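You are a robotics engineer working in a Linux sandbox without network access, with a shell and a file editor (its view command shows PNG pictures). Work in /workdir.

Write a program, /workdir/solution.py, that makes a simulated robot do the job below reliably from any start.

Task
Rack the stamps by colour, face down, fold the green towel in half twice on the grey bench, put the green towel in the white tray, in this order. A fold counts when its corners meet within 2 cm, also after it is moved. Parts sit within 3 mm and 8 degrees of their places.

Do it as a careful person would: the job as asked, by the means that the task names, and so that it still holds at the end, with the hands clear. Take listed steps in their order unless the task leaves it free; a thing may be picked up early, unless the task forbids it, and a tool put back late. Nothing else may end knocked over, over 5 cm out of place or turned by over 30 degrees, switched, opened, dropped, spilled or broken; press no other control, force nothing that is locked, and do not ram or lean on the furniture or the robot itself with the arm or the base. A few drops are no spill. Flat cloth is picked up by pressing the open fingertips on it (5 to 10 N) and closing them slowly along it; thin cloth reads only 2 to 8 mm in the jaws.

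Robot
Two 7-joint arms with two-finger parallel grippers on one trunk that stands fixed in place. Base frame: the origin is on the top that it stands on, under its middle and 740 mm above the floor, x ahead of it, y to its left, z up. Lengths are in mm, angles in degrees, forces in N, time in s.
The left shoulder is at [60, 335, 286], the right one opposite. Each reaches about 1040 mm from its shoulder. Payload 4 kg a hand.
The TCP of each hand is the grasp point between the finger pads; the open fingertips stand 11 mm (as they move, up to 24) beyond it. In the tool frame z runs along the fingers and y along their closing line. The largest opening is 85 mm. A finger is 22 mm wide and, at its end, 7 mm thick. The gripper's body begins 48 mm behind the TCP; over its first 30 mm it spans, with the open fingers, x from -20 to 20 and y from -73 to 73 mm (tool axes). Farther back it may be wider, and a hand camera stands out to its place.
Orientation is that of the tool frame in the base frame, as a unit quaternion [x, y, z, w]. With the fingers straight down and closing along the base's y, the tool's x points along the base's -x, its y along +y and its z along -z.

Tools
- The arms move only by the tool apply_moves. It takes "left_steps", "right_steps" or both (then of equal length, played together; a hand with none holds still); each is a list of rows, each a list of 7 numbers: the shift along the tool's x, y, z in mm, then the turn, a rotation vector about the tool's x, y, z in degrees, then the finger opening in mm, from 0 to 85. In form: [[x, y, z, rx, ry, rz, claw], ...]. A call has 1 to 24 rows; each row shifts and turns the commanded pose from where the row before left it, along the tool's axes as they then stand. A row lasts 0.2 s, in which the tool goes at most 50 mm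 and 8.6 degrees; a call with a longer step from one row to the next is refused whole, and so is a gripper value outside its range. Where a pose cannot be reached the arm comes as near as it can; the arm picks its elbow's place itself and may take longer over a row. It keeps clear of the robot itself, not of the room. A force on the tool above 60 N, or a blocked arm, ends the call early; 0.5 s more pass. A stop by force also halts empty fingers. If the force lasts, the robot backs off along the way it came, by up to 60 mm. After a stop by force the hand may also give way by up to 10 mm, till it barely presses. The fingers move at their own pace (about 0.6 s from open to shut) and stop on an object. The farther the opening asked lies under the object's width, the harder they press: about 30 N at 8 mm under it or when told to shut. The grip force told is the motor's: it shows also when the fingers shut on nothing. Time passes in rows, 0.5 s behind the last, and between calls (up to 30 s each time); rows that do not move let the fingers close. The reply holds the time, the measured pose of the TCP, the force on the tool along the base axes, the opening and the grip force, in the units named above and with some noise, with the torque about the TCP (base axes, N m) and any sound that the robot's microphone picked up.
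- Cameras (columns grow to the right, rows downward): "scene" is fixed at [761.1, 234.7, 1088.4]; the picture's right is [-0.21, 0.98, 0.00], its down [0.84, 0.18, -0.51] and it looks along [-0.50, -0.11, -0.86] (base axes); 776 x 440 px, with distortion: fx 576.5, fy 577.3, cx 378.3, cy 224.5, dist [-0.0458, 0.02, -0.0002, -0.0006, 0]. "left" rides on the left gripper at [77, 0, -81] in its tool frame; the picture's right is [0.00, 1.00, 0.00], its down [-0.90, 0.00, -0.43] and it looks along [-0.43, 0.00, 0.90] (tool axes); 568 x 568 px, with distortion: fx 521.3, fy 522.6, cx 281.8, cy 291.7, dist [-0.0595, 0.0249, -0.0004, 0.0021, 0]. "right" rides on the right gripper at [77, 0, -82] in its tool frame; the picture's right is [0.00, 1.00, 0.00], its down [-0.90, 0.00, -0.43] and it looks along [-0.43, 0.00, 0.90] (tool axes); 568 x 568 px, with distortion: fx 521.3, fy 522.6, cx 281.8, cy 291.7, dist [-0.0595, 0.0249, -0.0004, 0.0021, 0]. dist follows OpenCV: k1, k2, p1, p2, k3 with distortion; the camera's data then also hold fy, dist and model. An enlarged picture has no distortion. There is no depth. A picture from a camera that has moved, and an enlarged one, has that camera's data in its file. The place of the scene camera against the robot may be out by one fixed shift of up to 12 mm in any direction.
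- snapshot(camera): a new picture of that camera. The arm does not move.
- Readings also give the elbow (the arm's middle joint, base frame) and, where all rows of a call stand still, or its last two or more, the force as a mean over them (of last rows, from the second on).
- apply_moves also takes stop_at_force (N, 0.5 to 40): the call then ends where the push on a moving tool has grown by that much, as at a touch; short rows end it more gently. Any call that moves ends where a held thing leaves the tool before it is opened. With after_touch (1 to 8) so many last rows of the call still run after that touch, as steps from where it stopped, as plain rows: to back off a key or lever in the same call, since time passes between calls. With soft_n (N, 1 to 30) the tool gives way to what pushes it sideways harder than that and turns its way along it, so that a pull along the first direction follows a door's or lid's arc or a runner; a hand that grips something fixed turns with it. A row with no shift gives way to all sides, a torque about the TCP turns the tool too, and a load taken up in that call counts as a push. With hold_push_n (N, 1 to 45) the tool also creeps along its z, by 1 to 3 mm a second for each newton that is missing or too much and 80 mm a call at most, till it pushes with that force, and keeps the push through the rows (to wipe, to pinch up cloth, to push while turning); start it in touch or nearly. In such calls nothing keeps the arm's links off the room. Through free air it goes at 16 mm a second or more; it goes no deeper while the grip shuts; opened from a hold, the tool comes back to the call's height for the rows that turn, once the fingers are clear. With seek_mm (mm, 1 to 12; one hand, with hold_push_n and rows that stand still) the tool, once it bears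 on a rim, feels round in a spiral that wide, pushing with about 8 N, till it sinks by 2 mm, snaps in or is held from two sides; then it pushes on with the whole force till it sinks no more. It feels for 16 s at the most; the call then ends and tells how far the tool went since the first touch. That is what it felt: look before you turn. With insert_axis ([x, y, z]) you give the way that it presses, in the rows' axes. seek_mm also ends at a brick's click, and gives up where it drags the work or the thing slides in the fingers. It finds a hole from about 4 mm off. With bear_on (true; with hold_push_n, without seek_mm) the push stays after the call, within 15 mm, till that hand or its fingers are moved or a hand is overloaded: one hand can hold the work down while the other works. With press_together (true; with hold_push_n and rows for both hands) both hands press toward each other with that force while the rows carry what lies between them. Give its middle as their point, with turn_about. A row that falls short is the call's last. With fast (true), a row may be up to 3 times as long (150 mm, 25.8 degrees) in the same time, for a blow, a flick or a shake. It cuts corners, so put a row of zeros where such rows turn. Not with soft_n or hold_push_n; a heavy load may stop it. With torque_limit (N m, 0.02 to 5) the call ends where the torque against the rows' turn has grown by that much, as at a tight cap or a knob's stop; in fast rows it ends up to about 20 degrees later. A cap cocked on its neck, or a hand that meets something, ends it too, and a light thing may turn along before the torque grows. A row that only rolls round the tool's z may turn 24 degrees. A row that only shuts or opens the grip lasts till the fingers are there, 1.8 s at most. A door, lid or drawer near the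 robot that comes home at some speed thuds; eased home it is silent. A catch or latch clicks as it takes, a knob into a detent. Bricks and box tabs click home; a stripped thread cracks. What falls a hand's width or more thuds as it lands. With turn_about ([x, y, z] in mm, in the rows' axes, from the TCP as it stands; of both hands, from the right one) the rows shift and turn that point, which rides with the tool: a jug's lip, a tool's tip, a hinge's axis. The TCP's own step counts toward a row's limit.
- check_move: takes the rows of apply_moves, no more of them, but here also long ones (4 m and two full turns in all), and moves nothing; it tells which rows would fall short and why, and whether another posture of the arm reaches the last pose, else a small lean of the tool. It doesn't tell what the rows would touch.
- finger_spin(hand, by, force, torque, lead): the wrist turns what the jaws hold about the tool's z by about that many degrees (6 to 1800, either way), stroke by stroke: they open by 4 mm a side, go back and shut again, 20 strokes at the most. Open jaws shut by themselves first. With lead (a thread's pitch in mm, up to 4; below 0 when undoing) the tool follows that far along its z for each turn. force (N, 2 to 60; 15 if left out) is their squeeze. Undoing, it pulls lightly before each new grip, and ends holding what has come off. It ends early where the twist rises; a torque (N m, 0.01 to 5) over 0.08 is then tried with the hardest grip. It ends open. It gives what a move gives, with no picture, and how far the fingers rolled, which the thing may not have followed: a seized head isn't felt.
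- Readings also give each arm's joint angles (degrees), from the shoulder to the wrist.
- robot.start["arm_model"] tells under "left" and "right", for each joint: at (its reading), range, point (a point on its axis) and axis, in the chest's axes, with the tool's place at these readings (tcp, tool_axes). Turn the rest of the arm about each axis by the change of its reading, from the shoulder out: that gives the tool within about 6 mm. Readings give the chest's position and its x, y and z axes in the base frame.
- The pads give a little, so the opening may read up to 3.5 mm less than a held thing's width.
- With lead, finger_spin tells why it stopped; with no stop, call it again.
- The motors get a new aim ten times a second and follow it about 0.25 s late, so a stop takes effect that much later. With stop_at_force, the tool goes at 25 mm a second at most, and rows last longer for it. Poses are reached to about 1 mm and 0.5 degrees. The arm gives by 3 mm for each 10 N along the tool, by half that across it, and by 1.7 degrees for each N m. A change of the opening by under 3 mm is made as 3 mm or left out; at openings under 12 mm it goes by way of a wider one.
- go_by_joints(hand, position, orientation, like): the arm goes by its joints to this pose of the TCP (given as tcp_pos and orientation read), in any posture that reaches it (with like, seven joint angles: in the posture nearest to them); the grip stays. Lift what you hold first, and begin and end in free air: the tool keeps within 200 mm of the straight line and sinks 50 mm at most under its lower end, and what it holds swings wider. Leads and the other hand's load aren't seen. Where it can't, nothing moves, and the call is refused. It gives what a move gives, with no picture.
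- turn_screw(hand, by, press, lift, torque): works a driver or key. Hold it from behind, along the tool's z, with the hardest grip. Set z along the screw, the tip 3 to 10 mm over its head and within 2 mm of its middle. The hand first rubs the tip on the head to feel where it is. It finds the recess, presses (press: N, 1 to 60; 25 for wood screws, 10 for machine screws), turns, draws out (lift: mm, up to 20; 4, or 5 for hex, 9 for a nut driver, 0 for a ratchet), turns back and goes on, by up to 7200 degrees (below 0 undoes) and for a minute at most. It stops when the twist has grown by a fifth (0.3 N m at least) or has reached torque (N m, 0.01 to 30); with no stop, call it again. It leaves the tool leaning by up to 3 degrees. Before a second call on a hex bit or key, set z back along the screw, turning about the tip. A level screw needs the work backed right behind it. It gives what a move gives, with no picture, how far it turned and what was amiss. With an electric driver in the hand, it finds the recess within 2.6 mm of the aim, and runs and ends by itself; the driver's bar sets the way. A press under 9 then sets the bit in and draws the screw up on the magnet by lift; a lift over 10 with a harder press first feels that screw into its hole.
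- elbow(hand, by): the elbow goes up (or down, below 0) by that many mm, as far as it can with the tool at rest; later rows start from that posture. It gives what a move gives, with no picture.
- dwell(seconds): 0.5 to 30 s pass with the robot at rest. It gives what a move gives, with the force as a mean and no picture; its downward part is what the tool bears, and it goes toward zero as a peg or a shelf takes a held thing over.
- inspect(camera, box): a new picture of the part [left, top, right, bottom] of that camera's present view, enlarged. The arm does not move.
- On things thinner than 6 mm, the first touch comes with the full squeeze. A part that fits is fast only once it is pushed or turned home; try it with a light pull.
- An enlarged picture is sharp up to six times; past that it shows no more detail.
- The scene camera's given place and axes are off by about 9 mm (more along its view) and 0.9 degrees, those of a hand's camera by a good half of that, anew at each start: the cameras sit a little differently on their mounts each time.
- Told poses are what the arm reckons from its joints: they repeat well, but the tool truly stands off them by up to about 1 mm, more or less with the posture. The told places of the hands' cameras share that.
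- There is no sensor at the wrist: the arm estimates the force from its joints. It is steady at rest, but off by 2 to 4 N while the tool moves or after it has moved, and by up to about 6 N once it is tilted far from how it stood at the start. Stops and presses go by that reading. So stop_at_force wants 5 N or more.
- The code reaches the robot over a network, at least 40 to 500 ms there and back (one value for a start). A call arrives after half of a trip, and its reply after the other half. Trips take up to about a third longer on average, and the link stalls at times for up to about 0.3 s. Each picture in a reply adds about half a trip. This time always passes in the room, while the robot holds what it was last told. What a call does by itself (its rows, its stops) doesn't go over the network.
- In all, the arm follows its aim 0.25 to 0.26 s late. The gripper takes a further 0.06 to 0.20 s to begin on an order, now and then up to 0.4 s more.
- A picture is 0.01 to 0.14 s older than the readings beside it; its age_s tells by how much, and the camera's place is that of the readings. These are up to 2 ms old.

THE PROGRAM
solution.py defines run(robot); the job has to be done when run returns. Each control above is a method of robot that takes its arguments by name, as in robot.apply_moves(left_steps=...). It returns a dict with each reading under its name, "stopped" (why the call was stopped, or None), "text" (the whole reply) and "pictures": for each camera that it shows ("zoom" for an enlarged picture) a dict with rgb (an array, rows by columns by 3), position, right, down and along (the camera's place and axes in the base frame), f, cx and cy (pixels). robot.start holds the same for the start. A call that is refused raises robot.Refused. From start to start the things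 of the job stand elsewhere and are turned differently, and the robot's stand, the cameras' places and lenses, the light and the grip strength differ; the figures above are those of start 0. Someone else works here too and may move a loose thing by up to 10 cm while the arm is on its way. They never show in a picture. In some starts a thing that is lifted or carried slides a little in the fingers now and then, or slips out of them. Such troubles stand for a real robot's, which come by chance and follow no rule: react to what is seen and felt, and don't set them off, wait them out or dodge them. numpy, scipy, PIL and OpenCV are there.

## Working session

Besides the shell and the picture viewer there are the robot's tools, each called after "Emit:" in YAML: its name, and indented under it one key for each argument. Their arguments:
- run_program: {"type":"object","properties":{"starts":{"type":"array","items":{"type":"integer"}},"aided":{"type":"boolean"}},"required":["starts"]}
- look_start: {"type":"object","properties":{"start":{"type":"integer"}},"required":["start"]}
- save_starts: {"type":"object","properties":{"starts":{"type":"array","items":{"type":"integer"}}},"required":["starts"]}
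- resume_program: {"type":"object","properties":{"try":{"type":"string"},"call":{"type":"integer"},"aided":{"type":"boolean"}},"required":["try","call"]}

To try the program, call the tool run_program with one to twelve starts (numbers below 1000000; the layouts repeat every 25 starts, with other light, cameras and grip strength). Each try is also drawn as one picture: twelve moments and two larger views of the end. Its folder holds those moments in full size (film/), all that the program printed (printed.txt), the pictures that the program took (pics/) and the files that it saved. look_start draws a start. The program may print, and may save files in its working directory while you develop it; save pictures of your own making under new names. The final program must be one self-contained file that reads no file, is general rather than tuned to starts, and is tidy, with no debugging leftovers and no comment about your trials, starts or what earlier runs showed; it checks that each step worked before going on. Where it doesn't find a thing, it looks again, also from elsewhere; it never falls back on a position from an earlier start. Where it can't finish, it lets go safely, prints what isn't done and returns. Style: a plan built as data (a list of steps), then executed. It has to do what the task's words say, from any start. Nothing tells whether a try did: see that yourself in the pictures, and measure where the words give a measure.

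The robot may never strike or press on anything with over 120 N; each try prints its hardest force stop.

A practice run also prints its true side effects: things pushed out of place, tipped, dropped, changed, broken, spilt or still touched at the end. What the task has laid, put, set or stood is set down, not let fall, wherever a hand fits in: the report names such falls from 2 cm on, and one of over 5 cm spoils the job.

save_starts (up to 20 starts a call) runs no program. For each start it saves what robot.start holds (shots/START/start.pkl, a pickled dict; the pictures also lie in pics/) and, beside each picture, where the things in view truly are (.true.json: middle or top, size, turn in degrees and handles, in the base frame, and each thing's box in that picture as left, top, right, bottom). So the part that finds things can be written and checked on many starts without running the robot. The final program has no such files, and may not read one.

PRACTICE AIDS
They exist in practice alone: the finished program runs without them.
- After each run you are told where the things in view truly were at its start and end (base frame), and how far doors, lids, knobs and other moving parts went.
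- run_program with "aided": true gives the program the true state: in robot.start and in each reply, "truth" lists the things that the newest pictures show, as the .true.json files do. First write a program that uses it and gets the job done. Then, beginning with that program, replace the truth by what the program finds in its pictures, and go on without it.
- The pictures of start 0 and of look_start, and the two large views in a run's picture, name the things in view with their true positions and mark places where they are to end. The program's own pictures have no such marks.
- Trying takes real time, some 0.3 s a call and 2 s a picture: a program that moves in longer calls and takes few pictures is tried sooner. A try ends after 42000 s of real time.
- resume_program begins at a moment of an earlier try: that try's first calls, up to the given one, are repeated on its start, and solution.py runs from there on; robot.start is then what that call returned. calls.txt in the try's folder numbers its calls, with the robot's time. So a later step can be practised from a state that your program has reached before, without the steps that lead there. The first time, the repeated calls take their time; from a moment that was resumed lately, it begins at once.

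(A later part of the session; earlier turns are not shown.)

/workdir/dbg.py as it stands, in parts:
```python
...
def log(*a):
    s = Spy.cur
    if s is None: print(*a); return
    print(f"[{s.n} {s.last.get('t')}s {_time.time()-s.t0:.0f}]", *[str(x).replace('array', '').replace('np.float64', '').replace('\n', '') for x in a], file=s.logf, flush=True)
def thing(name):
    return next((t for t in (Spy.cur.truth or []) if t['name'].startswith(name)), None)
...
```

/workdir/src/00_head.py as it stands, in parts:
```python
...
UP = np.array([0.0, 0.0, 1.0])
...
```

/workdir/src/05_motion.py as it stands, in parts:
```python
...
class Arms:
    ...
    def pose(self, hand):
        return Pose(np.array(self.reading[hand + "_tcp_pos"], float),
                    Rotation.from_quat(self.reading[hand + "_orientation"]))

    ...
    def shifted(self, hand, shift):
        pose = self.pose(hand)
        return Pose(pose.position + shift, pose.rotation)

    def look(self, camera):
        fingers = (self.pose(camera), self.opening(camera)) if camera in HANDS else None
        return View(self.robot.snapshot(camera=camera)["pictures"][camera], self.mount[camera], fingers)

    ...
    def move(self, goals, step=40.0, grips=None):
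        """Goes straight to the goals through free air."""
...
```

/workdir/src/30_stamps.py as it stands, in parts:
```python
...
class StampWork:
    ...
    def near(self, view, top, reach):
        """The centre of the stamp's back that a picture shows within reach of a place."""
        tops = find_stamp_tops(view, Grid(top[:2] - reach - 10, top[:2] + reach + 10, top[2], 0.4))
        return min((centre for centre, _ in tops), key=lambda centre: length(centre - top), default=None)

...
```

```bash
cd /workdir && cat src/40_towelvision.py; cat mk.sh once.py exp.py dbg.py resume.py lg.sh ed.py load.py
```

```text
# ---------------------------------------------------------------- finding the towel, the tray and the bench's edge

CLOTH_LEVEL = 3.0


def greenness(view, grey):
    """For each pixel, how far green outweighs both red and blue, against the bench's grey."""
    logs = np.log((cv2.GaussianBlur(view.rgb, (0, 0), 1.0) / grey * np.mean(grey)) + 4).astype(np.float32)
    return logs[..., 1] - np.maximum(logs[..., 0], logs[..., 2])


class Shape:
    """The outline of the towel on the bench, as one or more pictures from above show it."""

    def __init__(self, views, grey, level=CLOTH_LEVEL):
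        self.grid = Grid((-150, BENCH_LOW[1]), BENCH_HIGH + (130, 0), level, 1.0)
        seen, bare = np.zeros((2, *self.grid.shape), bool)
        for view in views:
            sees = view.sees(self.grid.points)
            seen |= sees
            bare |= sees & (view.sample(self.grid.points, greenness(view, grey)) < 0.065)
        green = ndimage.binary_closing(seen & ~bare, iterations=2)
        labels, _ = ndimage.label(ndimage.binary_opening(green))
        sizes = np.bincount(labels.ravel(), minlength=2)[1:]
        self.mask = ndimage.binary_fill_holes(labels == 1 + sizes.argmax())
        self.points = self.grid.points[self.mask] * (1, 1, 0)
        self.area = len(self.points) * self.grid.cell ** 2
        rim = self.mask & ~ndimage.binary_erosion(self.mask)
        hidden = ndimage.binary_dilation(~seen, iterations=3)
        self.outline = self.grid.points[rim & ~hidden] * (1, 1, 0)
        self.cut = self.grid.points[rim & hidden] * (1, 1, 0)

    def around(self, place, radius):
        """The angle that the cloth fills round a place, and the way into the middle of that cloth."""
        offsets = self.points - at_height(place, 0)
        near = offsets[length(offsets) < radius]
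        return 360 * len(near) * self.grid.cell ** 2 / (np.pi * radius ** 2), unit(near.sum(0))

    def tips(self, radius=30):
        """The points of the outline that stick out, as (place, angle, way in)."""
        size = 2 * int(radius / self.grid.cell) + 1
        disc = cv2.getStructuringElement(cv2.MORPH_ELLIPSE, (size, size)).astype(np.float32)
        free = (1 - cv2.filter2D(self.mask.astype(np.float32), -1, disc / disc.sum())) * self.mask
        places = [at_height(self.grid.points[at], 0) for at in peaks(free, 0.6, size * 0.7)]
        return [(place, *self.around(place, radius)) for place in places
                if length(self.cut - place).min(initial=99) > 15]

    def corner(self, outward, near=None):
        """Where the cloth (or the part of it near a place) sticks out farthest in a direction."""
        points = self.points if near is None else self.points[length(self.points - at_height(near, 0)) < 80]
        if not len(points):
            raise Trouble("a corner of the towel is not where it should be")
        out = points @ unit(outward)
        return points[out > out.max() - 2].mean(0) + 2 * unit(outward)


def find_front_edge(view):
    """How far ahead the bench ends: the strongest step in colour that runs straight across the picture."""
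    grid = Grid(view.origin - (110, 60, 0), view.origin + (130, 60, 0), 0, 0.5)
    step = ndimage.gaussian_filter(np.log(view.sample(grid.points) + 10), (1.5, 3, 0), order=(1, 0, 0))
    strength = np.median(length(step) * view.sees(grid.points), axis=1)
    return grid.points[strength.argmax(), 0, 0]


def find_tray(view, grey):
    """The middle of the tray and the heading of its long sides, from a pale patch of its size."""
    grid = Grid(BENCH_LOW, BENCH_HIGH + 30, TRAY_HEIGHT, 2.0)
    pale = cv2.GaussianBlur((view.sample(grid.points) / grey).min(2), (0, 0), 0.7) * view.sees(grid.points)
    best, found = 30.0, None
    for level in np.arange(0.7, 2.0, 0.04):
        patches = cv2.morphologyEx((pale > level).astype(np.uint8), cv2.MORPH_CLOSE, np.ones((3, 3)))
        for contour in cv2.findContours(patches, cv2.RETR_LIST, cv2.CHAIN_APPROX_SIMPLE)[0]:
            area = cv2.contourArea(contour) * grid.cell ** 2
            if area < 0.5 * TRAY_SIZE.prod():
                continue
            box = grid.place(cv2.boxPoints(cv2.minAreaRect(contour))[:, ::-1])
            sides = sorted((box[1] - box[0], box[2] - box[1]), key=length, reverse=True)
            misfit = length(length(np.array(sides)) - TRAY_SIZE) + 50 * abs(1 - area / TRAY_SIZE.prod())
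            if misfit < best:
                best, found = misfit, (at_height(box.mean(0), 0), wrapped(2 * heading(sides[0])) / 2)
    return found
#!/bin/bash
# development build: sources + spy + experiment
cd /workdir; (for f in src/[0-9]*.py dbg.py ${1:-exp.py}; do cat $f; echo; echo; done) > solution.py; python3 -m py_compile solution.py
ONCE = 1
def run(robot):
    import traceback
    robot = Spy(robot); arms = Arms(robot); plan = make_plan(arms); at = 0
    if "RESUME" in globals():
        robot.n, at, state = RESUME; arms.reading = robot.dwell(seconds=0.5)
        for k, d in _pickle.loads(state).items(): vars(owners(plan)[k]).update(d)
    try:
        if "prepare" in globals(): prepare(robot, arms, plan)
        if "ONCE" in globals(): plan = [s._replace(tries=1) if k > 4 else s for k, s in enumerate(plan)]
        for step in execute(plan, (Trouble, robot.Refused), at)[:1]: log("NOT DONE", step.aim)
    except KeyboardInterrupt: pass
    except Exception: log("CRASH", traceback.format_exc()[-700:])
    finally: robot.save(mount=arms.mount, grey=arms.grey, marks=MARKS)
# ---- development only
import pickle as _pickle, time as _time
np.set_printoptions(precision=2, suppress=True, linewidth=220)
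class Spy:
    cur = None
    def __init__(s, robot):
        s._r = robot; s.start = robot.start; s.Refused = robot.Refused; s.n = 0; s.shots = []; s.last = robot.start; s.truth = robot.start.get('truth'); Spy.cur = s; s.tag = ''; s.t0 = _time.time()
        s.logf = open('log.txt', 'w')
    def __getattr__(s, name):
        f = getattr(s._r, name)
        def call(**kw):
            r = f(**kw); s.n += 1
            if 'left_tcp_pos' in r: s.last = r
            if r.get('stopped'): log('  [stop]', r['stopped'][:110])
            for k in r:
                if 'sound' in k or 'hear' in k: log('  [sound]', k, r[k])
            for c, p in (r.get('pictures') or {}).items():
                s.truth = r.get('truth')
                s.shots.append(dict(n=s.n, cam=kw.get('camera', c), kind=c, tag=s.tag, pic=p, truth=r.get('truth'), last={k: v for k, v in s.last.items() if k not in ('pictures', 'text', 'truth')}))
            return r
        return call
    def save(s, **extra):
        _pickle.dump(dict(shots=s.shots, **extra), open('shots.pkl', 'wb')); s.logf.flush()
def log(*a):
    s = Spy.cur
    if s is None: print(*a); return
    print(f"[{s.n} {s.last.get('t')}s {_time.time()-s.t0:.0f}]", *[str(x).replace('array', '').replace('np.float64', '').replace('\n', '') for x in a], file=s.logf, flush=True)
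def thing(name):
    return next((t for t in (Spy.cur.truth or []) if t['name'].startswith(name)), None)
def watch(arms, paths):
    for h, path in paths.items():
        e = [ease(h, p) for p in path]; k = int(np.argmin(e)); q = arms.reading[h + "_joint angles"]
        if e[k] < 2: log("  [ease]", h, k, len(e), path[k].position.round(), posture(h, path[k]).round())
        if abs(q[2]) > 75 or q[1] < 0: log("  [joints]", h, q)
def towel():
    t = thing("green towel"); return t and "T" + str(np.array(t["own_corners"]).astype(int).tolist()).replace(" ", "")
def peek(arms, half=230, at=None):
    r = arms.robot; v = View(r.start0["pictures"]["scene"]) if "start0" in vars(r) else None
    if v is None: r.start0 = r.snapshot(camera="scene"); v = View(r.start0["pictures"]["scene"])
    P = np.array(at if at is not None else arms.tips("left") * (1, 1, 0.5) - (0, 50, 0), float); u = v.pixels(P); k = v.focal[0] * half / length(P - v.origin); H, W = v.rgb.shape[:2]
    r.inspect(camera="scene", box=[int(max(0, u[0] - k)), int(max(0, u[1] - k)), int(min(W, u[0] + k)), int(min(H, u[1] + k))]); return towel()
MARKS = []
def owners(plan):
    o = {type(s.action.__self__).__name__: s.action.__self__ for s in plan if hasattr(s.action, "__self__")}; o["Arms"] = o["StampWork"].arms; return o
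def mark(at, plan):
    log("STEP", at, plan[at].aim); Spy.cur.tag = at
    MARKS.append((Spy.cur.n, at, _pickle.dumps({k: {a: b for a, b in vars(o).items() if a not in ("arms", "robot", "reading")} for k, o in owners(plan).items()})))
    if at > globals().get("LAST", 99): raise KeyboardInterrupt
# resume.py RUN STEP [k]: builds solution.py to go on from the k-th (default first) beginning of STEP in RUN
import sys,pickle,subprocess
d=pickle.load(open(f'/workdir/runs/{sys.argv[1]}/shots.pkl','rb')); m=[x for x in d['marks'] if x[1]==int(sys.argv[2])][int(sys.argv[3]) if len(sys.argv)>3 else 0]
open('/workdir/_state.py','w').write(f'RESUME = {m!r}\n'); import os; subprocess.run(['/workdir/mk.sh','_state.py '+os.environ.get('X','')+' exp.py']); print('call',m[0])
#!/bin/bash
# lg.sh RUNGLOB [fromstep] [width]: towel part of the logs
for f in /workdir/runs/$1*/log.txt; do echo "#### $f" | cut -d/ -f4; sed -n "/STEP ${2:-5} /,\$p" $f | grep -v "^chest\|^left_\|^right_\|STEP" | sed -E 's/\.0\b//g; s/([0-9])\.( |,|\])/\1\2/g; s/(\.[0-9])[0-9]+/\1/g; s/ +/ /g; s/\[ /[/g; s/^\[([0-9]+) [^]]*\]/\1/' | cut -c1-${3:-200}; done
def sub(p, old, new):
    p = '/workdir/src/' + p if '/' not in p else p; s = open(p).read(); assert s.count(old) == 1, (s.count(old), old[:60]); open(p, 'w').write(s.replace(old, new))
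def between(p, a, b, new):
    p = '/workdir/src/' + p if '/' not in p else p; s = open(p).read(); assert s.count(a) == 1, (s.count(a), a); i = s.index(a); j = s.index(b, i + len(a)) if b else len(s); open(p, 'w').write(s[:i] + new + s[j:])
M, V, SV, S, TV, T, P = '05_motion.py', '10_vision.py', '20_stampvision.py', '30_stamps.py', '40_towelvision.py', '50_towel.py', '90_plan.py'
import glob,pickle,sys,time,json
for f in sorted(glob.glob('/workdir/src/[0-9]*.py')): exec(compile(open(f).read(),f,'exec'))
np.set_printoptions(precision=2,suppress=True,linewidth=200)
exec(open('/workdir/dbg.py').read())
from PIL import Image, ImageDraw
def shots(run):
    d=pickle.load(open(f'/workdir/runs/{run}/shots.pkl','rb')); out=[]
    for s in d['shots']:
        c=s['cam']; L=s['last']; f=(Pose(np.array(L[c+'_tcp_pos'],float),Rotation.from_quat(L[c+'_orientation'])),L[c+'_grip_width']) if c in HANDS else None
        v=View(s['pic'],d['mount'][c],f); v.cam=c; v.n=s['n']; v.tag=s['tag']; v.last=L; v.truth={t['name']:t for t in s['truth'] or []}; out.append(v)
    return d,out
def draw_shape(sh,views,low,high,marks=(),marks2=(),cell=1.0):
    g=Grid(low,high,3,cell); im=np.zeros(g.shape+(3,))
    for v in views[::-1]: m=v.sees(g.points); im[m]=v.sample(g.points)[m]
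    im=Image.fromarray(im.clip(0,255).astype('uint8')); d=ImageDraw.Draw(im)
    for P,c in ((sh.outline,(255,255,0)),(sh.cut,(255,0,255))):
        for p in g.index(P): d.point((p[1],p[0]),fill=c)
    for M,c in ((marks,(255,0,0)),(marks2,(0,0,255))):
        for p in M: i=g.index(p); d.ellipse([i[1]-3,i[0]-3,i[1]+3,i[0]+3],outline=c,width=2)
    return im
def tile(ims,cols,out='/workdir/view/a.png'):
    w=max(i.width for i in ims); h=max(i.height for i in ims); M=Image.new('RGB',(cols*w,h*((len(ims)+cols-1)//cols)))
    for k,i in enumerate(ims): M.paste(i,((k%cols)*w,(k//cols)*h))
    M.save(out)
```

```bash
cd /workdir && cat src/50_towel.py
```

```text
# ---------------------------------------------------------------- folding the towel

PINCH_OPENING, PINCH_FORCE, PINCH_DEPTH = 36.0, 7.0, 21.0
OVERHANG = 15.0
DIAGONAL = float(np.hypot(TOWEL_WIDTH, TOWEL_LENGTH))
HANG_HEIGHT = TOWEL_LENGTH - 5
AHEAD, LEFT = towards(0), towards(90)
LOOKOUTS = [(300, 150, 0), (300, -100, 0), (180, 150, 0), (330, 300, 0), (300, -250, 0)]


class TowelWork:
    """Spreads the towel, folds it twice and lays it in the tray.

    Edges that have to meet are slid over the bench's front edge and taken by their faces, which leaves them flat."""

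    def __init__(self, arms):
        self.arms = arms
        self.edge = None
        self.place = None
        self.spare = {}
        self.twist = {}
        self.corners = None

    def find_edge(self):
        edges = [find_front_edge(self.arms.look_down("left", (BENCH_HIGH[0] - 45, y, 0), 330)) for y in (-60, 40)]
        if np.ptp(edges) > 4:
            raise Trouble("the bench's front edge is not clearly to be seen")
        self.edge = np.mean(edges)
        log("edge", edges)

    def outline(self, hand):
        return Shape([self.arms.look(hand)], self.arms.grey[hand])

    def survey(self, hand, distance=400):
        """The towel's whole outline, from as many places as it takes."""
        arms, views = self.arms, []
        if self.place is None:
            scene = arms.look("scene")
            shape = Shape([scene], bench_grey(scene))
            self.place = shape.points.mean(0) if shape.area > 3000 else LOOKOUTS[0]
        low, high = (180, -250, 0), (400, 330 + 200 * SIDE[hand], 0)
        place = np.clip(self.place, low, high)
        for elsewhere in LOOKOUTS:
            views.append(arms.look_down(hand, place, distance))
            shape = Shape(views, arms.grey[hand])
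            if shape.area < 3000:
                place = np.clip(elsewhere, low, high)
                continue
            self.place, before = shape.points.mean(0), place
            if len(shape.cut) > 20:
                place = np.clip(0.6 * shape.cut[len(shape.cut) // 2] + 0.4 * self.place, low, high)
            if length(place - before) < 25 or len(views) > 2:
                return shape
        self.place = None
        raise Trouble("the towel is not to be seen")

    def check_hold(self, *hands):
        log("hold", [self.arms.opening(hand) for hand in hands])
        for hand in hands:
            if self.arms.opening(hand) < 1.0:
                raise Trouble(f"the {hand} hand has no hold of the towel")

    def pinch(self, hand, tip, inward):
        """Pinches up a tip of the towel, closing across it, if may be with the camera on the cloth's side."""
        arms = self.arms

        def over(place, height, rotation):
            return Pose(at_height(place, height) - rotation.apply(UP * tip_reach(PINCH_OPENING)), rotation)

        def merit(choice):
            half, skew, pitch = choice
            turned = heading(inward) + half + skew
            poses = [over(tip + PINCH_DEPTH * inward, height, attitude(turned, pitch)) for height in (0, 110)]
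            room = min(min(ease(hand, pose), clearance(pose, PINCH_OPENING, fixed_posts(hand)) / 3, 8) for pose in poses)
            beyond = max(0, poses[0].position[0] + 22 * abs(towards(turned)[1]) - self.edge)
            return room - beyond + half / 90 - abs(skew) / 15 - abs(pitch) / 5

        half, skew, pitch = max(itertools.product((0, 180), (0, -25, 25, -45, 45), (0, -10, 10, -20, 20)), key=merit)
        rotation, self.twist[hand] = attitude(heading(inward) + half + skew, pitch), half - 180
        arms.travel(hand, over(tip + PINCH_DEPTH * inward, 130, rotation))
        seen = [found for found in self.outline(hand).tips() if length(found[0] - tip) < 30]
        if not seen:
            raise Trouble("the towel's tip is no longer where it was")
        tip, _, inward = min(seen, key=lambda found: length(found[0] - tip) + found[1] / 4)
        log("pinch", hand, tip, heading(inward), half, skew, pitch, towel())
        spot = tip + PINCH_DEPTH * inward
        arms.move({hand: [over(spot, height, rotation) for height in (30, 8 + abs(pitch) / 5)]}, 25, {hand: PINCH_OPENING})
        ramp = np.r_[[PINCH_OPENING] * 4, np.linspace(PINCH_OPENING - 6, 12, 4), 0]
        arms.follow({hand: [arms.pose(hand)] * len(ramp)}, {hand: ramp}, hold_push_n=PINCH_FORCE)
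        arms.move({hand: arms.shifted(hand, 30 * UP)}, 15)
        self.check_hold(hand)

    def release(self, hands, away=0.0):
        """Opens the fingers, lets the cloth sink off them and rises clear of it."""
        arms = self.arms
        arms.set_grip({hand: PINCH_OPENING for hand in hands})
        arms.move({hand: [arms.shifted(hand, away + rise * UP) for rise in (12, 120)] for hand in hands}, 25)

    def carry(self, span, yaw, stations, step=20):
        """Moves both hands, span apart, through stations: their middle, the turn of their line and their leans."""
        self.arms.move({hand: [tips_at(np.array(middle) + SIDE[hand] * span / 2 * towards(90 + turn),
                                       SIDE[hand] * yaw + turn + self.twist[hand], leans[number])
                               for middle, turn, *leans in stations] for number, hand in enumerate(HANDS)}, step)
        self.check_hold(*HANDS)

    def span(self):
        return length((self.arms.tips("left") - self.arms.tips("right"))[:2])

    def draw_out(self):
        """Hangs the towel from a corner and trails it along the bench, which bares the opposite corner."""
        arms = self.arms
        arms.rest("left")
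        shape = self.survey("right")

        def merit(found):
            tip, angle, _ = found
            awkward = max(0, 160 - tip[0], tip[0] - self.edge + 30, -200 - tip[1])
            return length(tip - self.place) / 3 - angle / 2 + tip[0] / 10 - awkward

        tip, _, inward = max(shape.tips(), key=merit)
        self.pinch("right", tip, inward)
        x, yaw = self.edge - 145, self.twist["right"] - 90
        for _ in range(3):
            arms.rest("left")
            arms.move({"right": Pose(np.array([x + 20, arms.tips("right")[1] / 2 + 90, 220]), arms.pose("right").rotation)})
            arms.move({"right": tips_at((x, 320, DIAGONAL - 10), yaw, (0, -45))}, 30)
            self.check_hold("right")
            arms.move({"right": [tips_at((x, 110, 390), yaw, (10, -20)), tips_at((x, -210, 70), yaw, (12, 0)),
                                 tips_at((x, -275, 25), yaw, (10, 0))]}, 25)
            self.place = np.array([x, 0, 0])
            shape = Shape([arms.look_down("left", (x, 140, 0), 380)], arms.grey["left"])
            tail = shape.corner(LEFT)
            reach, (angle, inward) = length(tail - arms.tips("right")), shape.around(tail, 30)
            log("kite", tail, reach, angle, towel())
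            if reach > DIAGONAL - 90 and angle < 108:
                break
        self.pinch("left", tail, inward)

    def take_short_side(self):
        """Lays the towel down from its diagonal, and takes the corner next to the left hand's with the right."""
        arms, taut = self.arms, DIAGONAL - 2 * PINCH_DEPTH
        self.carry(min(self.span(), taut) - 10, 90, [((300, 0, 200), 0, (25, 0), (25, 0)), ((260, 30, 290), 0, (40, 0), (40, 0))], 30)
        arms.push({hand: arms.shifted(hand, SIDE[hand] * (taut - self.span()) / 2 * LEFT) for hand in HANDS}, 4, stop_at_force=7)
        log("taut", self.span(), arms.force("left"), arms.force("right"), peek(arms, 260, (260, 30, 180)))
        if self.span() < taut - 45:
            raise Trouble("the hands do not hold opposite corners of the towel")
        self.carry(self.span() - 8, 90, [((x, 30, z), turn, (lean, 0), (lean, 0)) for x, z, turn, lean in (
            (self.edge + 50, 260, 0, 0), (self.edge + 50, 140, 0, 0), (self.edge - 130, 115, 4, 20), (self.edge - 225, 20, 7, 25))])
        self.release(["right"], 10 * AHEAD)
        held = arms.tips("left")
        self.place = held + (160, -170, 0)
        shape = Shape([arms.look_down("right", at_height(self.place, 0), 380)], arms.grey["right"])
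        log("triangle", [(t[0][:2], round(t[1]), round(length(t[0] - held))) for t in shape.tips()], towel())
        misfits = [(abs(length(tip - held) - TOWEL_WIDTH + 15) + abs(angle - 90) / 2, number)
                   for number, (tip, angle, _) in enumerate(shape.tips())]
        if min(misfits, default=(99,))[0] > 35:
            raise Trouble("no free corner of the towel is to be seen")
        tip, _, inward = shape.tips()[min(misfits)[1]]
        self.pinch("right", tip, inward)

    def spread(self):
        """Hangs the towel from a short side and draws it over the bench's edge, so that the other one lies flat."""
        arms, span, y = self.arms, self.span() - 3, 55
        arms.move({hand: arms.shifted(hand, 100 * UP) for hand in HANDS}, 30)
        for step, stations in ((30, [(350, 100, 280, 20), (self.edge - 50, y, HANG_HEIGHT + 5, 15)]),
                               (25, [(self.edge + 30, y, HANG_HEIGHT + 5, 0), (self.edge + 30, y, HANG_HEIGHT - 75, 0),
                                     (330, y, 230, 15), (250, y, 175, 25), (160, y, 175, 30),
                                     (210, y, 90, 15), (280, y, 20, 0)])):
            self.carry(span, 110, [((x, y, z), 0, (lean, 0), (lean, 0)) for x, y, z, lean in stations], step)
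        self.release(HANDS)
        self.place = np.array([self.edge - 130, y, 0])

    def slide(self, corners, goal):
        """Slides the towel by its front corners, with the fingertips pressed on it, till they lie at x = goal."""
        arms, opening = self.arms, 16

        def on(hand, x, z):
            return tips_at((x - 42, corners[hand][1] - 25 * SIDE[hand], z), 90 * SIDE[hand], opening=opening)

        for hand in reversed(HANDS):
            arms.travel(hand, on(hand, corners[hand][0], 90), opening)
        arms.move({hand: [on(hand, corners[hand][0], z) for z in (25, 5)] for hand in HANDS})
        rows = 3 + int(max(abs(goal - corner[0]) for corner in corners.values()) / 8)
        arms.follow({hand: [on(hand, x, 5) for x in np.r_[[corners[hand][0]] * 3, np.linspace(corners[hand][0], goal, rows), goal]]
                     for hand in HANDS}, hold_push_n=6)
        arms.move({hand: on(hand, goal, 100) for hand in HANDS}, 25)

    def take_faces(self, places):
        """Takes cloth that sticks out over the bench's edge by its faces; places gives y, yaw and side lean."""
        arms, tilt, wide = self.arms, 50, 48
        across = np.array([-np.cos(np.radians(tilt)), 0, np.sin(np.radians(tilt))])

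        def lower_tip_at(hand, out, z, opening):
            y, yaw, lean = places[hand]
            x = self.edge + out + 11 * abs(np.sin(np.radians(lean)))
            return tips_at((x, y, z) + across * opening / 2, yaw, (tilt, lean), opening)

        for step, stations in ((35, [(28, 70, wide), (28, -8, wide), (0, -24, wide)]),
                               (20, [(0, -15, wide), (4, -7, wide), (0, -4, wide), (0, 0, wide),
                                     (0, 2, 30), (0, 3, 12), (0, 3, 0), (0, 3, 0)])):
            arms.move({hand: [lower_tip_at(hand, *station) for station in stations] for hand in places}, step,
                      {hand: [station[2] for station in stations] for hand in places})
        self.twist = dict.fromkeys(HANDS, 0)
        log("face", [arms.force(hand) for hand in places])
        self.check_hold(*places)

    def take_hem(self):
        """Slides the flat short side over the bench's edge and takes it at both corners."""
        arms = self.arms
        for _ in range(3):
            arms.rest("left")
            shape = self.survey("right", 430)
            corners = {hand: shape.corner(AHEAD + SIDE[hand] * LEFT) for hand in HANDS}
            hem = corners["left"] - corners["right"]
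            angles = [shape.around(corner, 60)[0] for corner in corners.values()]
            log("hem", corners, length(hem), angles, towel())
            if max(corner[0] for corner in corners.values()) < self.edge + 5:
                break
            self.slide(corners, self.edge - 45)
        if abs(length(hem) - TOWEL_WIDTH) > 12 or abs(heading(hem) - 90) > 15 or np.abs(np.subtract(angles, 90)).max() > 14:
            raise Trouble("the towel does not lie flat")
        self.slide(corners, self.edge + OVERHANG)
        for hand in HANDS:
            corners[hand] = self.outline(hand).corner(AHEAD + SIDE[hand] * LEFT, (self.edge, corners[hand][1]))
            self.spare[hand] = corners[hand][0] - self.edge
        log("slid", corners, towel())
        if max(abs(spare - OVERHANG) for spare in self.spare.values()) > 7:
            raise Trouble("the towel did not slide to the bench's edge")
        self.take_faces({hand: (corners[hand][1] - 13 * SIDE[hand], 90 * SIDE[hand], 0) for hand in HANDS})

    def fold_once(self):
        """Lays the hanging towel down along the bench's edge and brings the held side back onto the other."""
        arms, span = self.arms, self.span() + 3
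        x, y = self.edge + OVERHANG - 13 - span / 2, arms.tips("left")[1] - span / 2
        self.carry(span, 90, [((self.edge - 20, y, 80), 0, (30, 0), (30, 0)),
                              ((350, y, 240), 0, (20, 0), (20, 0)),
                              ((340, 70, HANG_HEIGHT), 0, (20, -5), (15, 0)),
                              ((x, 100, HANG_HEIGHT), -30, (12, 0), (10, 0)),
                              ((x, 135, HANG_HEIGHT), -60, (6, 0), (3, -5))], 30)
        for _ in range(3):
            self.carry(span, 90, [((x, 170, HANG_HEIGHT), -90, (3, 0), (0, -20)),
                                  ((x, -30, 290), -90, (0, 0), (0, 10)),
                                  ((x, -95, 175), -90, (0, 0), (0, 15)),
                                  ((x, 20, 125), -90, (0, 0), (0, 0))])
            ends = {hand: self.outline(hand).corner(LEFT + SIDE[hand] * AHEAD, arms.tips(hand) + 100 * LEFT)
                    for hand in HANDS}
            hem = ends["left"] - ends["right"]
            log("ends", ends, length(hem), towel())
            if abs(length(hem) - TOWEL_WIDTH) < 10 and abs(heading(hem)) < 7:
                break
        else:
            raise Trouble("the towel does not lie down straight")
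        out = np.cross(UP, unit(hem))
        aims = {hand: ends[hand] - out * (self.spare[hand] + 7) for hand in HANDS}
        middle, turn = (aims["left"] + aims["right"]) / 2, heading(aims["left"] - aims["right"]) - 90
        self.carry(span, 90, [(middle - back * out + z * UP, turn, (0, 5), (0, 5)) for back, z in ((25, 60), (0, 8))], 15)
        self.release(HANDS, 15 * out)
        self.place = middle - 70 * out
        self.check_fold(TOWEL_WIDTH)

    def check_fold(self, depth):
        """Finds the folded towel's corners. Its layers meet if it is a full rectangle of the right size."""
        self.arms.rest("left")
        shape = self.survey("right", 150 + depth)
        self.corners = {(ahead, left): shape.corner((ahead, left, 0)) for ahead in (1, -1) for left in (1, -1)}
        depths = [length(self.corners[1, side] - self.corners[-1, side]) for side in (1, -1)]
        widths = [length(self.corners[side, 1] - self.corners[side, -1]) for side in (1, -1)]
        filled = shape.area / np.mean(depths) / np.mean(widths)
        log("fold", np.array(list(self.corners.values()))[:, :2].round(), np.array(depths), np.array(widths), round(filled, 3), towel())
        if max(np.abs(np.r_[np.subtract(depths, depth), np.subtract(widths, TOWEL_LENGTH / 2)])) > 18 or filled < 0.93:
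            raise Trouble("the towel's corners do not meet")

    def fold_twice(self):
        """Takes both layers at the end that sticks out over the bench's edge and lays it on the other end."""
        arms, corners = self.arms, self.corners
        fronts = {hand: corners[1, SIDE[hand]] for hand in HANDS}
        for hand in reversed(HANDS):
            arms.travel(hand, tips_at((self.edge, fronts[hand][1] + 90 * SIDE[hand], 130), -90 * SIDE[hand], (10, 8 * SIDE[hand])), 48)
        self.take_faces({hand: (fronts[hand][1] - 17 * SIDE[hand], -90 * SIDE[hand], 8 * SIDE[hand]) for hand in HANDS})
        out = unit(corners[-1, 1] + corners[-1, -1] - corners[1, 1] - corners[1, -1])
        ways = {}
        for hand, last_lean in zip(HANDS, (-3, -10)):
            start = at_height(arms.tips(hand), 0)
            aim = corners[-1, SIDE[hand]] - out * (fronts[hand][0] - self.edge + 4) - 16 * SIDE[hand] * np.cross(out, UP)
            ways[hand] = [tips_at(start + part * (aim - start) + z * UP, heading(-out) * part - 90 * SIDE[hand],
                                  (tilt, np.interp(part, (0.5, 1), (8 * SIDE[hand], last_lean))))
                          for part, z, tilt in ((0.08, 45, 35), (0.28, 100, 15), (0.5, 120, 0),
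                                                (0.72, 100, -5), (0.9, 55, -5), (1, 12, 0))]
        arms.move(ways, 15)
        self.check_hold(*HANDS)
        self.release(HANDS, 12 * out)
        self.place = (corners[-1, 1] + corners[-1, -1]) / 2 - out * TOWEL_WIDTH / 4
        arms.move({hand: arms.shifted(hand, (130, 100 * SIDE[hand], 0)) for hand in HANDS})
        self.check_fold(TOWEL_WIDTH / 2)

    def locate_tray(self):
        arms = self.arms
        scene = arms.look("scene")
        guess = find_tray(scene, bench_grey(scene))
        places = [(x, y, 0) for y in (530, 440, 620) for x in (250, 170, 330)]
        for place in ([guess[0]] if guess else []) + places:
            tray = find_tray(arms.look_down("left", place, 470), arms.grey["left"])
            log("tray", guess, tray)
            if tray:
                return tray
        raise Trouble("the tray is not to be seen")

    def put_in_tray(self):
        """Takes the folded towel by its last crease and draws it over the rim into the tray."""
        arms, tilt, wide = self.arms, 25, 56
        arms.rest("right")
        tray, turn = self.locate_tray()
        crease = (self.corners[1, 1] + self.corners[1, -1]) / 2
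        yaw = heading(self.corners[1, 1] - self.corners[1, -1])

        def holding(place, z, yaw, tilt, opening=0.0):
            rotation = attitude(yaw, 0, tilt)
            return Pose(at_height(place, z) + rotation.apply((0, opening / 2, -tip_reach(opening))), rotation)

        spot = crease + 3 * towards(yaw - 90)
        arms.rest("left")
        arms.travel("left", holding(spot, 100, yaw, tilt, wide), wide)
        arms.move({"left": holding(spot, 15, yaw, tilt, wide)})
        openings = [wide, wide, 44, 32, 20, 12, 0, 0]
        arms.move({"left": [holding(spot, 4, yaw, tilt, max(opening, 8)) for opening in openings]}, 20, {"left": openings})
        self.check_hold("left")
        end = tray + TOWEL_WIDTH / 4 * towards(turn + 90)
        rim = tray - TRAY_SIZE[1] / 2 * towards(turn + 90)
        arms.move({"left": [holding(*station) for station in (
            (crease + (25, 5, 0), 20, 100, 35), (crease + (55, 50, 0), 20, 135, 35), (crease + (50, 150, 0), 20, 170, 25),
            (rim + (70, -95, 0), 30, 180, 15), (rim + (60, -25, 0), 55, 180, 20))]}, 15)
        log("rim", peek(arms))
        arms.move({"left": [holding(*station) for station in (
            (rim + (30, 65, 0), 55, 185, 35), (end - 20 * LEFT, 45, 185, 45), (end + 15 * LEFT, 45, 180 + turn, 45))]}, 15)
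        log("in", peek(arms))
        arms.move({"left": holding(end, 14, 180 + turn, 25)}, 15)
        self.check_hold("left")
        self.release(["left"], 8 * LEFT)
        self.place = tray
        shape = self.survey("left", 350)
        log("in tray", shape.points.min(0), shape.points.max(0), shape.area, towel())

    def let_go(self):
        """Lays down over the bench whatever the hands hold of the towel, and takes them away."""
        arms = self.arms
        holding = [hand for hand in HANDS if arms.grip[hand] == 0 and arms.opening(hand) >= 1.0]
        for hand in HANDS:
            if hand not in holding:
                arms.rest(hand)
        if holding:
            middle = np.mean([arms.tips(hand) for hand in holding], 0)
            goal = np.clip(middle, (250, -100, 20), (self.edge - 100, 250, 20))
            arms.push({hand: [arms.shifted(hand, at_height(goal, z) - middle) for z in (max(middle[2], 20), 20)]
                       for hand in holding}, 25)
            self.release(holding)
        for hand in holding:
            arms.rest(hand)
```

```bash
cd /workdir && ls runs | tail -30 | tr '\n' ' '; echo; sed -n '1,/STEP 3 /p' runs/026_start118/log.txt | grep -v "^chest\|^left_\|^right_" | sed -E 's/ +/ /g; s/\[ /[/g; s/^\[([0-9]+) [^]]*\]/\1/' | cut -c1-260 | head -120
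```

```text
017_start13 018_start13 019_start13 020_start13 021_start13 022_start13 023_start100 023_start101 023_start103 023_start104 023_start105 023_start106 023_start107 023_start108 023_start110 023_start111 023_start112 023_start114 024_start115 024_start116 024_start117 024_start118 025_start115 025_start116 025_start117 025_start118 026_start115 026_start116 026_start118 026_start119 
0 STEP 0 find the rack
16 mount [-6.49 -1.99 4.67 0.52 -0.24 -0.14] holes [139.74 -169.5 29.92] ['black stamp', 'green stamp', 'blue stamp', 'red stamp', 'white stamp', 'purple stamp', 'orange stamp', 'pink stamp', 'yellow stamp']
16 STEP 1 rack the stamps by colour, face down
17 elbow left [94.5, 34.2, 28.2]
20 elbow left [106.4, 26.2, 24.8]
30 survey [3, 3, 2, 4, 5, 4, 2, 2, 2, 1] {'yellow stamp': ([371.47, -76.64]), 'blue stamp': ([219.57, -167.74]), 'green stamp': ([179.3, -42. ]), 'orange stamp': ([239.1 , -219.37]), 'purple stamp': ([335.04, -132.7 ]), 'red stamp': ([264.81, -37.59]), 'black 
30 == blue stamp
30 grip (64.0, 0, 135, 135)
31 elbow left [20.4, 17.6, -15.7]
33 seen [0.48 0.1 0. ]
36 gripped 21.7 [-0.1 0.1 0.3] [0.5 -0.71 4.18] [135.08 -0.19 -0.17]
42 over [0.2 -0.22 2.87] [134.97 -0.19 -0.17] [1.4 -1.3 0.4]
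43 [stop] stopped in row 14 (left hand): the force on the tool changed by as much as was asked; the commanded pose now l
43 down [-0.2 0.48 -22.13] [-0.3 -1.3 1.3] stopped in row 14 (left hand): the force on the tool changed by as much as was asked; the commanded pose now lies on the row's line, as far along as the tool got
45 == orange stamp
45 grip (63.925, 0, 135, 150)
47 seen [0.4 -0.2 0. ]
50 gripped 21.7 [0.8 -0.9 0.5] [-0.16 0.12 2.88] [135.33 -0.04 -0.11]
55 over [0.17 0.17 3.24] [150.2 -0.06 -0.22] [-0.4 -0.1 -1.1]
56 [stop] stopped in row 13 (left hand): the force on the tool changed by as much as was asked; the commanded pose now l
56 down [-0.23 0.07 -21.96] [-0.5 -0.5 1.1] stopped in row 13 (left hand): the force on the tool changed by as much as was asked; the commanded pose now lies on the row's line, as far along as the tool got
58 == green stamp
58 grip (62.475, -10, 135, 240)
60 seen [0.48 -0.3 0. ]
63 gripped 22.0 [0.6 -1.1 2.5] [-2.25 -0.45 5.03] [135.07 -9.55 -0.27]
71 over [0.86 0.7 2.57] [-119.75 -9.14 -0.26] [-0.2 -0.1 -0.3]
72 [stop] stopped in row 5 (left hand): the force on the tool changed by as much as was asked; the commanded pose now li
72 down [0.56 0.2 -0.43] [-0.1 -0.2 -0.5] stopped in row 5 (left hand): the force on the tool changed by as much as was asked; the commanded pose now lies on the row's line, as far along as the tool got
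73 seek [0.66 -1.8 -2.53] [-0.3 1.8 6.3] t: 165.5left_tcp_pos: [142.4, -213.2, 81.9]left_orientation: [0.864, 0.497, -0.073, 0.038]left_wrist_force: [-0.3, 1.8, 6.3]left_mean force: [-2.56, -1.07, 7.59]left_torque: [-0.04, -0.03, -0.08]left_grip_width: 22.0lef
75 == black stamp
75 grip (64.0, 0, 135, 135)
77 seen [0.14 -0. 0. ]
80 gripped 22.0 [-0.3 -0.6 1.4] [0.07 -0.01 3.78] [134.82 -0.17 0.19]
84 over [0.05 0.3 3.24] [134.82 -0.17 0.19] [0. -0.2 -0.5]
85 [stop] stopped in row 13 (left hand): the force on the tool changed by as much as was asked; the commanded pose now l
85 down [-0.55 -0.3 -21.96] [-0.3 0.1 1.5] stopped in row 13 (left hand): the force on the tool changed by as much as was asked; the commanded pose now lies on the row's line, as far along as the tool got
87 == red stamp
87 grip ((57.2698038021738), 20, 165, 120)
89 seen [-0.11 -0.17 0. ]
92 gripped 22.0 [0.2 -0.5 0.6] [2.32 -0.36 6.91] [164.58 20.21 -0.06]
100 over [-0.23 0.22 2.68] [119.62 20.23 -0.04] [-0.2 -1.6 -1.2]
101 [stop] stopped in row 13 (left hand): the force on the tool changed by as much as was asked; the commanded pose now l
101 down [0.17 0.12 -21.82] [0.7 -0.2 1.6] stopped in row 13 (left hand): the force on the tool changed by as much as was asked; the commanded pose now lies on the row's line, as far along as the tool got
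103 == white stamp
103 grip (62.7, -10, 195, 135)
106 seen [1.15 -1.98 0. ]
109 gripped 21.7 [-0.1 -0.9 -0.1] [-1.29 -0.23 5.28] [-164.87 -9.69 -0.25]
117 over [0.12 -0.58 2.08] [134.96 -9.47 -0.67] [1.1 -1.6 0.2]
118 [stop] stopped in row 13 (left hand): the force on the tool changed by as much as was asked; the commanded pose now l
118 down [-0.58 -0.78 -22.12] [0. -2.5 1.8] stopped in row 13 (left hand): the force on the tool changed by as much as was asked; the commanded pose now lies on the row's line, as far along as the tool got
120 == pink stamp
120 grip ((62.832994639022914), 0, 135, 135)
122 seen [0.27 -0.18 0. ]
125 gripped 22.0 [-0.5 -2.7 3. ] [0.22 -0.06 3.88] [134.87 -0.03 -0.36]
133 over [-0.96 0.1 3.16] [134.97 0.11 -0.04] [0.6 -1.4 -0.4]
134 [stop] stopped in row 14 (left hand): the force on the tool changed by as much as was asked; the commanded pose now l
134 down [-0.36 -0.5 -22.24] [-0.4 -1.7 0.2] stopped in row 14 (left hand): the force on the tool changed by as much as was asked; the commanded pose now lies on the row's line, as far along as the tool got
136 == purple stamp
136 grip (63.0, 10, 135, 135)
138 seen [0. -0.3 0. ]
141 gripped 22.0 [-1.2 -0.1 0. ] [1.65 -0.05 5.45] [134.65 9.98 0.06]
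149 over [0.34 0.69 2.34] [134.64 9.93 -0.05] [0.9 -2.1 0.8]
150 [stop] stopped in row 13 (left hand): the force on the tool changed by as much as was asked; the commanded pose now l
150 down [-0.36 -1.11 -22.06] [-0.2 -1.4 1.2] stopped in row 13 (left hand): the force on the tool changed by as much as was asked; the commanded pose now lies on the row's line, as far along as the tool got
152 == yellow stamp
152 grip ((62.89409028651019), 0, 135, 135)
154 seen [0.13 -0.66 0. ]
157 gripped 21.7 [-0.1 0.4 2. ] [0.09 -0.48 3.28] [135.08 -0.24 -0.27]
165 over [-0.27 -0.55 3.42] [135.08 -0.09 -0.21] [-0.4 -1.5 0.7]
166 [stop] stopped in row 13 (left hand): the force on the tool changed by as much as was asked; the commanded pose now l
166 down [-0.17 -0.05 -21.88] [0.7 -0.5 1.5] stopped in row 13 (left hand): the force on the tool changed by as much as was asked; the commanded pose now lies on the row's line, as far along as the tool got
168 STEP 2 check the rack
174 TROUBLE check the rack not in the rack: green stamp
174 STEP 1 rack the stamps by colour, face down
177 elbow left [46.5, 18.3, -2.0]
187 survey [] {}
187 STEP 2 check the rack
193 TROUBLE check the rack not in the rack: green stamp
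193 STEP 1 rack the stamps by colour, face down
205 survey [1] {'green stamp': ([198.17, -153.92])}
205 == green stamp
205 grip ((42.61369566476877), 0, 75, 135)
207 TROUBLE rack the stamps by colour, face down gone
207 STEP 1 rack the stamps by colour, face down
219 survey [1] {'green stamp': ([117.54, 131.78])}
219 == green stamp
219 grip ((59.79737144134717), -20, 135, 165)
221 TROUBLE rack the stamps by colour, face down gone
221 STEP 1 rack the stamps by colour, face down
230 elbow left [25.7, 16.4, -23.2]
234 survey [1, 1] {'green stamp': ([117.69, 131.21])}
234 == green stamp
234 grip ((59.79737144134717), -20, 135, 165)
235 elbow left [15.5, 18.6, -22.0]
237 TROUBLE rack the stamps by colour, face down gone
237 STEP 1 rack the stamps by colour, face down
246 elbow left [13.2, 19.6, -40.8]
249 elbow left [-2.4, 21.9, -30.4]
251 survey [1] {'green stamp': ([117.4 , 131.77])}
251 == green stamp
251 grip ((59.79737144134717), -20, 135, 165)
252 elbow left [15.2, 18.4, -22.5]
254 TROUBLE rack the stamps by colour, face down gone
254 STEP 1 rack the stamps by colour, face down
263 elbow left [14.6, 19.4, -38.8]
266 elbow left [-1.8, 21.7, -29.4]
268 survey [] {}
268 STEP 2 check the rack
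269 elbow left [14.9, 18.4, -22.7]
275 TROUBLE check the rack not in the rack: green stamp
275 STEP 1 rack the stamps by colour, face down
287 survey [1] {'green stamp': ([198.08, -154.38])}
287 == green stamp
287 grip ((44.88886860814037), 0, 75, 135)
289 TROUBLE rack the stamps by colour, face down gone
289 STEP 1 rack the stamps by colour, face down
301 survey [1] {'green stamp': ([198.8, -155.2])}
301 == green stamp
301 grip ((39.55811463115235), 0, 75, 135)
303 seen [-15.52 -11.3 0. ]
```

```bash
cd /workdir && sed -n '1,/STEP 3 /p' runs/026_start118/log.txt | grep -v "^chest\|^left_\|^right_" | sed -E 's/ +/ /g; s/\[ /[/g; s/^\[([0-9]+) [^]]*\]/\1/' | cut -c1-150 | sed -n '120,135p'; echo; grep "^\[73 " runs/026_start118/log.txt | cut -c1-500; echo; sed -n '1,/STEP 2 /p' runs/025_start117/log.txt | grep -v "^chest\|^left_\|^right_\|stop\]\|grip (" | sed -E 's/ +/ /g; s/\[ /[/g; s/^\[([0-9]+) [^]]*\]/\1/' | cut -c1-110 | head -64
```

```text
303 seen [-15.52 -11.3 0. ]
306 gripped 22.0 [1.4 -3.4 1.5] [-0.54 0.82 4.07] [75.05 0.26 -0.52]
310 over [-0.03 -0.18 3.07] [134.82 0.25 -0.6 ] [0.4 -0.5 0.2]
311 [stop] stopped in row 8 (left hand): the force on the tool changed by as much as was asked; the commanded pose now li
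311 down [0.27 0.12 -7.73] [-0.1 -0.4 2. ] stopped in row 8 (left hand): the force on the tool changed by as much as was asked; the commanded pose now
312 [stop] stopped in row 2 (left hand): it sank and bears again, or is held from two sides; the commanded pose is now th
312 seek [-3.63 2.32 -29.73] [0.5 -0.2 0.9] t: 765.6left_tcp_pos: [137.1, -211.3, 54.2]left_orientation: [0.924, -0.383, 0.006, 0.004]left_wrist_force
314 STEP 2 check the rack
320 TROUBLE check the rack not in the rack: white stamp
320 NOT DONE check the rack

[73 165.5s 183] seek [ 0.66 -1.8  -2.53] [-0.3  1.8  6.3] t: 165.5left_tcp_pos: [142.4, -213.2, 81.9]left_orientation: [0.864, 0.497, -0.073, 0.038]left_wrist_force: [-0.3, 1.8, 6.3]left_mean force: [-2.56, -1.07, 7.59]left_torque: [-0.04, -0.03, -0.08]left_grip_width: 22.0left_finger_force: 27.5left_joint angles: [94.2, 43.8, 27.7, 91.4, -36.1, 47

0 STEP 0 find the rack
14 elbow left [107.2, 35.1, 32.7]
15 elbow left [101.7, 33.6, 24.0]
17 TROUBLE find the rack the views of the rack do not agree
17 STEP 0 find the rack
31 elbow left [107.5, 35.0, 33.2]
32 elbow left [102.2, 33.7, 24.6]
34 mount [2.75 1.89 -11.43 -0.18 -0.15 -0.01] holes [139.43 -169.58 30.12] ['black stamp', 'white stamp', 'blu
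34 STEP 1 rack the stamps by colour, face down
34 elbow left [97.0, 36.4, 34.4]
35 elbow left [93.1, 35.2, 27.8]
37 elbow left [113.1, 27.3, 35.7]
38 elbow left [107.3, 26.1, 26.3]
48 survey [4, 3, 3, 4, 3, 3, 1, 2, 3] {'purple stamp': ([219.79, -211.63]), 'green stamp': ([221.24, 16.06]), 
48 == purple stamp
48 elbow left [6.6, 20.3, -34.5]
49 elbow left [21.7, 17.5, -13.7]
51 seen [-0.88 -1.45 0. ]
54 gripped 21.6 [1.3 -0.7 -0.8] [-0.94 -0.96 4.07] [134.97 0.09 0.21]
58 over [-0.19 -0.13 3.14] [134.97 0.09 0.21] [0.8 -0.4 0.2]
59 down [-0.09 -0.83 -0.16] [1.8 -0.5 0.2] stopped in row 4 (left hand): the force on the tool changed by as m
60 seek [-0.49 0.97 -22.36] [0.2 -2.2 -0.7] t: 135.5left_tcp_pos: [139.3, -126.6, 61.8]left_orientation: [0.92
62 == orange stamp
64 seen [-0.88 -1.42 0. ]
67 gripped 21.6 [1.1 -1.1 -0.6] [-1.45 -0.04 4.49] [150.12 -9.86 -0.46]
75 over [-0.76 0.6 3.27] [150.04 -9.49 -0.43] [0.7 0.7 -1.5]
76 down [-0.26 -0.1 -22.03] [-2.3 -1.3 1.9] stopped in row 13 (left hand): the force on the tool changed by as
78 == black stamp
80 seen [-1.12 -1.06 0. ]
83 gripped 21.9 [1.1 -0.4 0.1] [-0.27 0.07 3.97] [134.61 0.3 0.12]
91 over [1.01 0.07 3.28] [149.73 0.2 0.3 ] [1.1 -0.7 -1.1]
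92 down [0.01 0.67 -22.12] [0.8 -0.4 1.6] stopped in row 13 (left hand): the force on the tool changed by as m
94 == green stamp
96 seen [-0.62 -0.59 0. ]
99 gripped 21.6 [0.7 -0.2 1.1] [-1.06 -0.69 5.86] [134.91 -10.23 -0.1 ]
104 over [0.07 -0.24 3.3 ] [149.78 -10.3 -0.31] [0.5 0.5 -0.1]
105 down [0.17 -0.24 -22.2 ] [-0.1 -1.1 -1.3] stopped in row 14 (left hand): the force on the tool changed by 
107 == yellow stamp
109 seen [0.47 -1.26 0. ]
112 gripped 21.6 [-0.5 -0.3 -0.7] [0.38 -0.03 3.68] [135.08 0.06 -0.15]
119 over [0.34 -0.13 3.15] [135.08 0.12 -0.3 ] [0.4 -0.5 -2.8]
120 down [-0.26 -0.33 -21.85] [0.3 0.4 0.2] stopped in row 13 (left hand): the force on the tool changed by as
122 == red stamp
124 seen [0.72 0.19 0. ]
127 gripped 21.9 [0.5 0.3 -1.1] [1.76 -0.29 7.33] [164.69 20.08 -0.15]
128 elbow left [87.5, 28.3, 32.5]
129 elbow left [80.5, 26.9, 22.5]
132 over [0.07 -0.21 2.79] [119.77 19.91 -0.1 ] [0.8 -0.9 -0.1]
133 down [-0.13 -0.31 -21.91] [-0.8 -0.3 1.6] stopped in row 14 (left hand): the force on the tool changed by 
135 == blue stamp
137 seen [1.23 -0.28 0. ]
140 gripped 21.6 [-0.8 0.6 3. ] [0.28 0.63 4.07] [134.82 0.17 -0.19]
144 over [-0.26 -0.06 2.87] [134.82 0.02 -0.26] [0.9 -0.6 -0.3]
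145 down [-0.16 0.04 -21.63] [1.5 -1.1 0.5] stopped in row 14 (left hand): the force on the tool changed by as
147 == white stamp
149 seen [1.4 -2.2 0. ]
152 gripped 21.6 [0.1 -0.9 0.8] [-2.01 0.38 7.31] [-120.42 -20.08 0.06]
160 over [0.18 0.58 3.73] [134.41 -20.21 0.38] [0.4 -0.3 -1.5]
161 down [0.28 0.48 -22.07] [0.7 0.4 1.4] stopped in row 13 (left hand): the force on the tool changed by as m
163 == pink stamp
165 seen [2.03 -0.46 0. ]
168 gripped 21.9 [0.1 -0.4 0.8] [-1.47 0.24 4.39] [-135.3 -9.85 0.42]
176 over [-0.34 -0.31 2.28] [134.5 -9.75 0.48] [0.3 -1.3 0.3]
177 down [-0.54 0.29 -0.12] [0.5 -0.9 0.4] stopped in row 4 (left hand): the force on the tool changed by as m
```

```bash
cd /workdir
cat > x1.py <<'E'
def prepare(robot, arms, plan):
    arms.grip["left"] = 0
    for dz in (0, 9, 25):
        if dz: arms.move({"left": arms.shifted("left", dz * UP)})
        arms.look("left"); log(thing("green st"), arms.pose("left").position)
    raise KeyboardInterrupt
E
X=x1.py python3 resume.py 026_start118 1
```

```text
call 16
```

Emit:
resume_program:
  try: "026_start118"
  call: 71
  aided: true

```text
start 118: the program ran to its end; ended at 151 s after 6 calls; force stops 0; side effects: st green is still touched; picture: runs/027_start118/film.png
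truly, at the start (base frame, mm): red clay stamp middle [265.0, -38.0, 25.0], turned -86.0 degrees; orange clay stamp middle [240.0, -220.0, 25.0], turned 74.0 degrees; yellow clay stamp middle [371.0, -77.0, 25.0], turned -107.0 degrees; green clay stamp middle [179.0, -42.0, 25.0], turned -139.0 degrees; blue clay stamp middle [220.0, -168.0, 25.0], turned -106.0 degrees; purple clay stamp middle [335.0, -133.0, 25.0], turned 101.0 degrees; pink clay stamp middle [292.0, -298.0, 25.0], turned 121.0 degrees; white clay stamp middle [196.0, -345.0, 25.0], turned -14.0 degrees; black clay stamp middle [274.0, -137.0, 25.0], turned -11.0 degrees; green towel middle [160.0, 160.0, 19.0], its own corners [[250.0, 249.0, 1.0], [161.0, 201.0, 1.0], [11.0, 178.0, 1.0], [166.0, 1.0, 1.0]], 30% lying open; towel tray top [250.0, 510.0, 4.0], turned 90.0 degrees
truly, at the end (base frame, mm): red clay stamp middle [265.0, -38.0, 25.0], turned -86.0 degrees; orange clay stamp middle [96.0, -169.0, 33.0], turned 89.0 degrees; yellow clay stamp middle [371.0, -77.0, 25.0], turned -107.0 degrees; green clay stamp middle [141.0, -213.0, 92.0], turned -34.0 degrees; blue clay stamp middle [140.0, -169.0, 33.0], turned -106.0 degrees; purple clay stamp middle [335.0, -133.0, 25.0], turned 101.0 degrees; pink clay stamp middle [292.0, -298.0, 25.0], turned 121.0 degrees; white clay stamp middle [196.0, -345.0, 25.0], turned -14.0 degrees; black clay stamp middle [274.0, -137.0, 25.0], turned -11.0 degrees; green towel middle [160.0, 160.0, 19.0], its own corners [[250.0, 249.0, 1.0], [161.0, 201.0, 1.0], [11.0, 178.0, 1.0], [166.0, 1.0, 1.0]], 30% lying open; towel tray top [250.0, 510.0, 4.0], turned 90.0 degrees
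```

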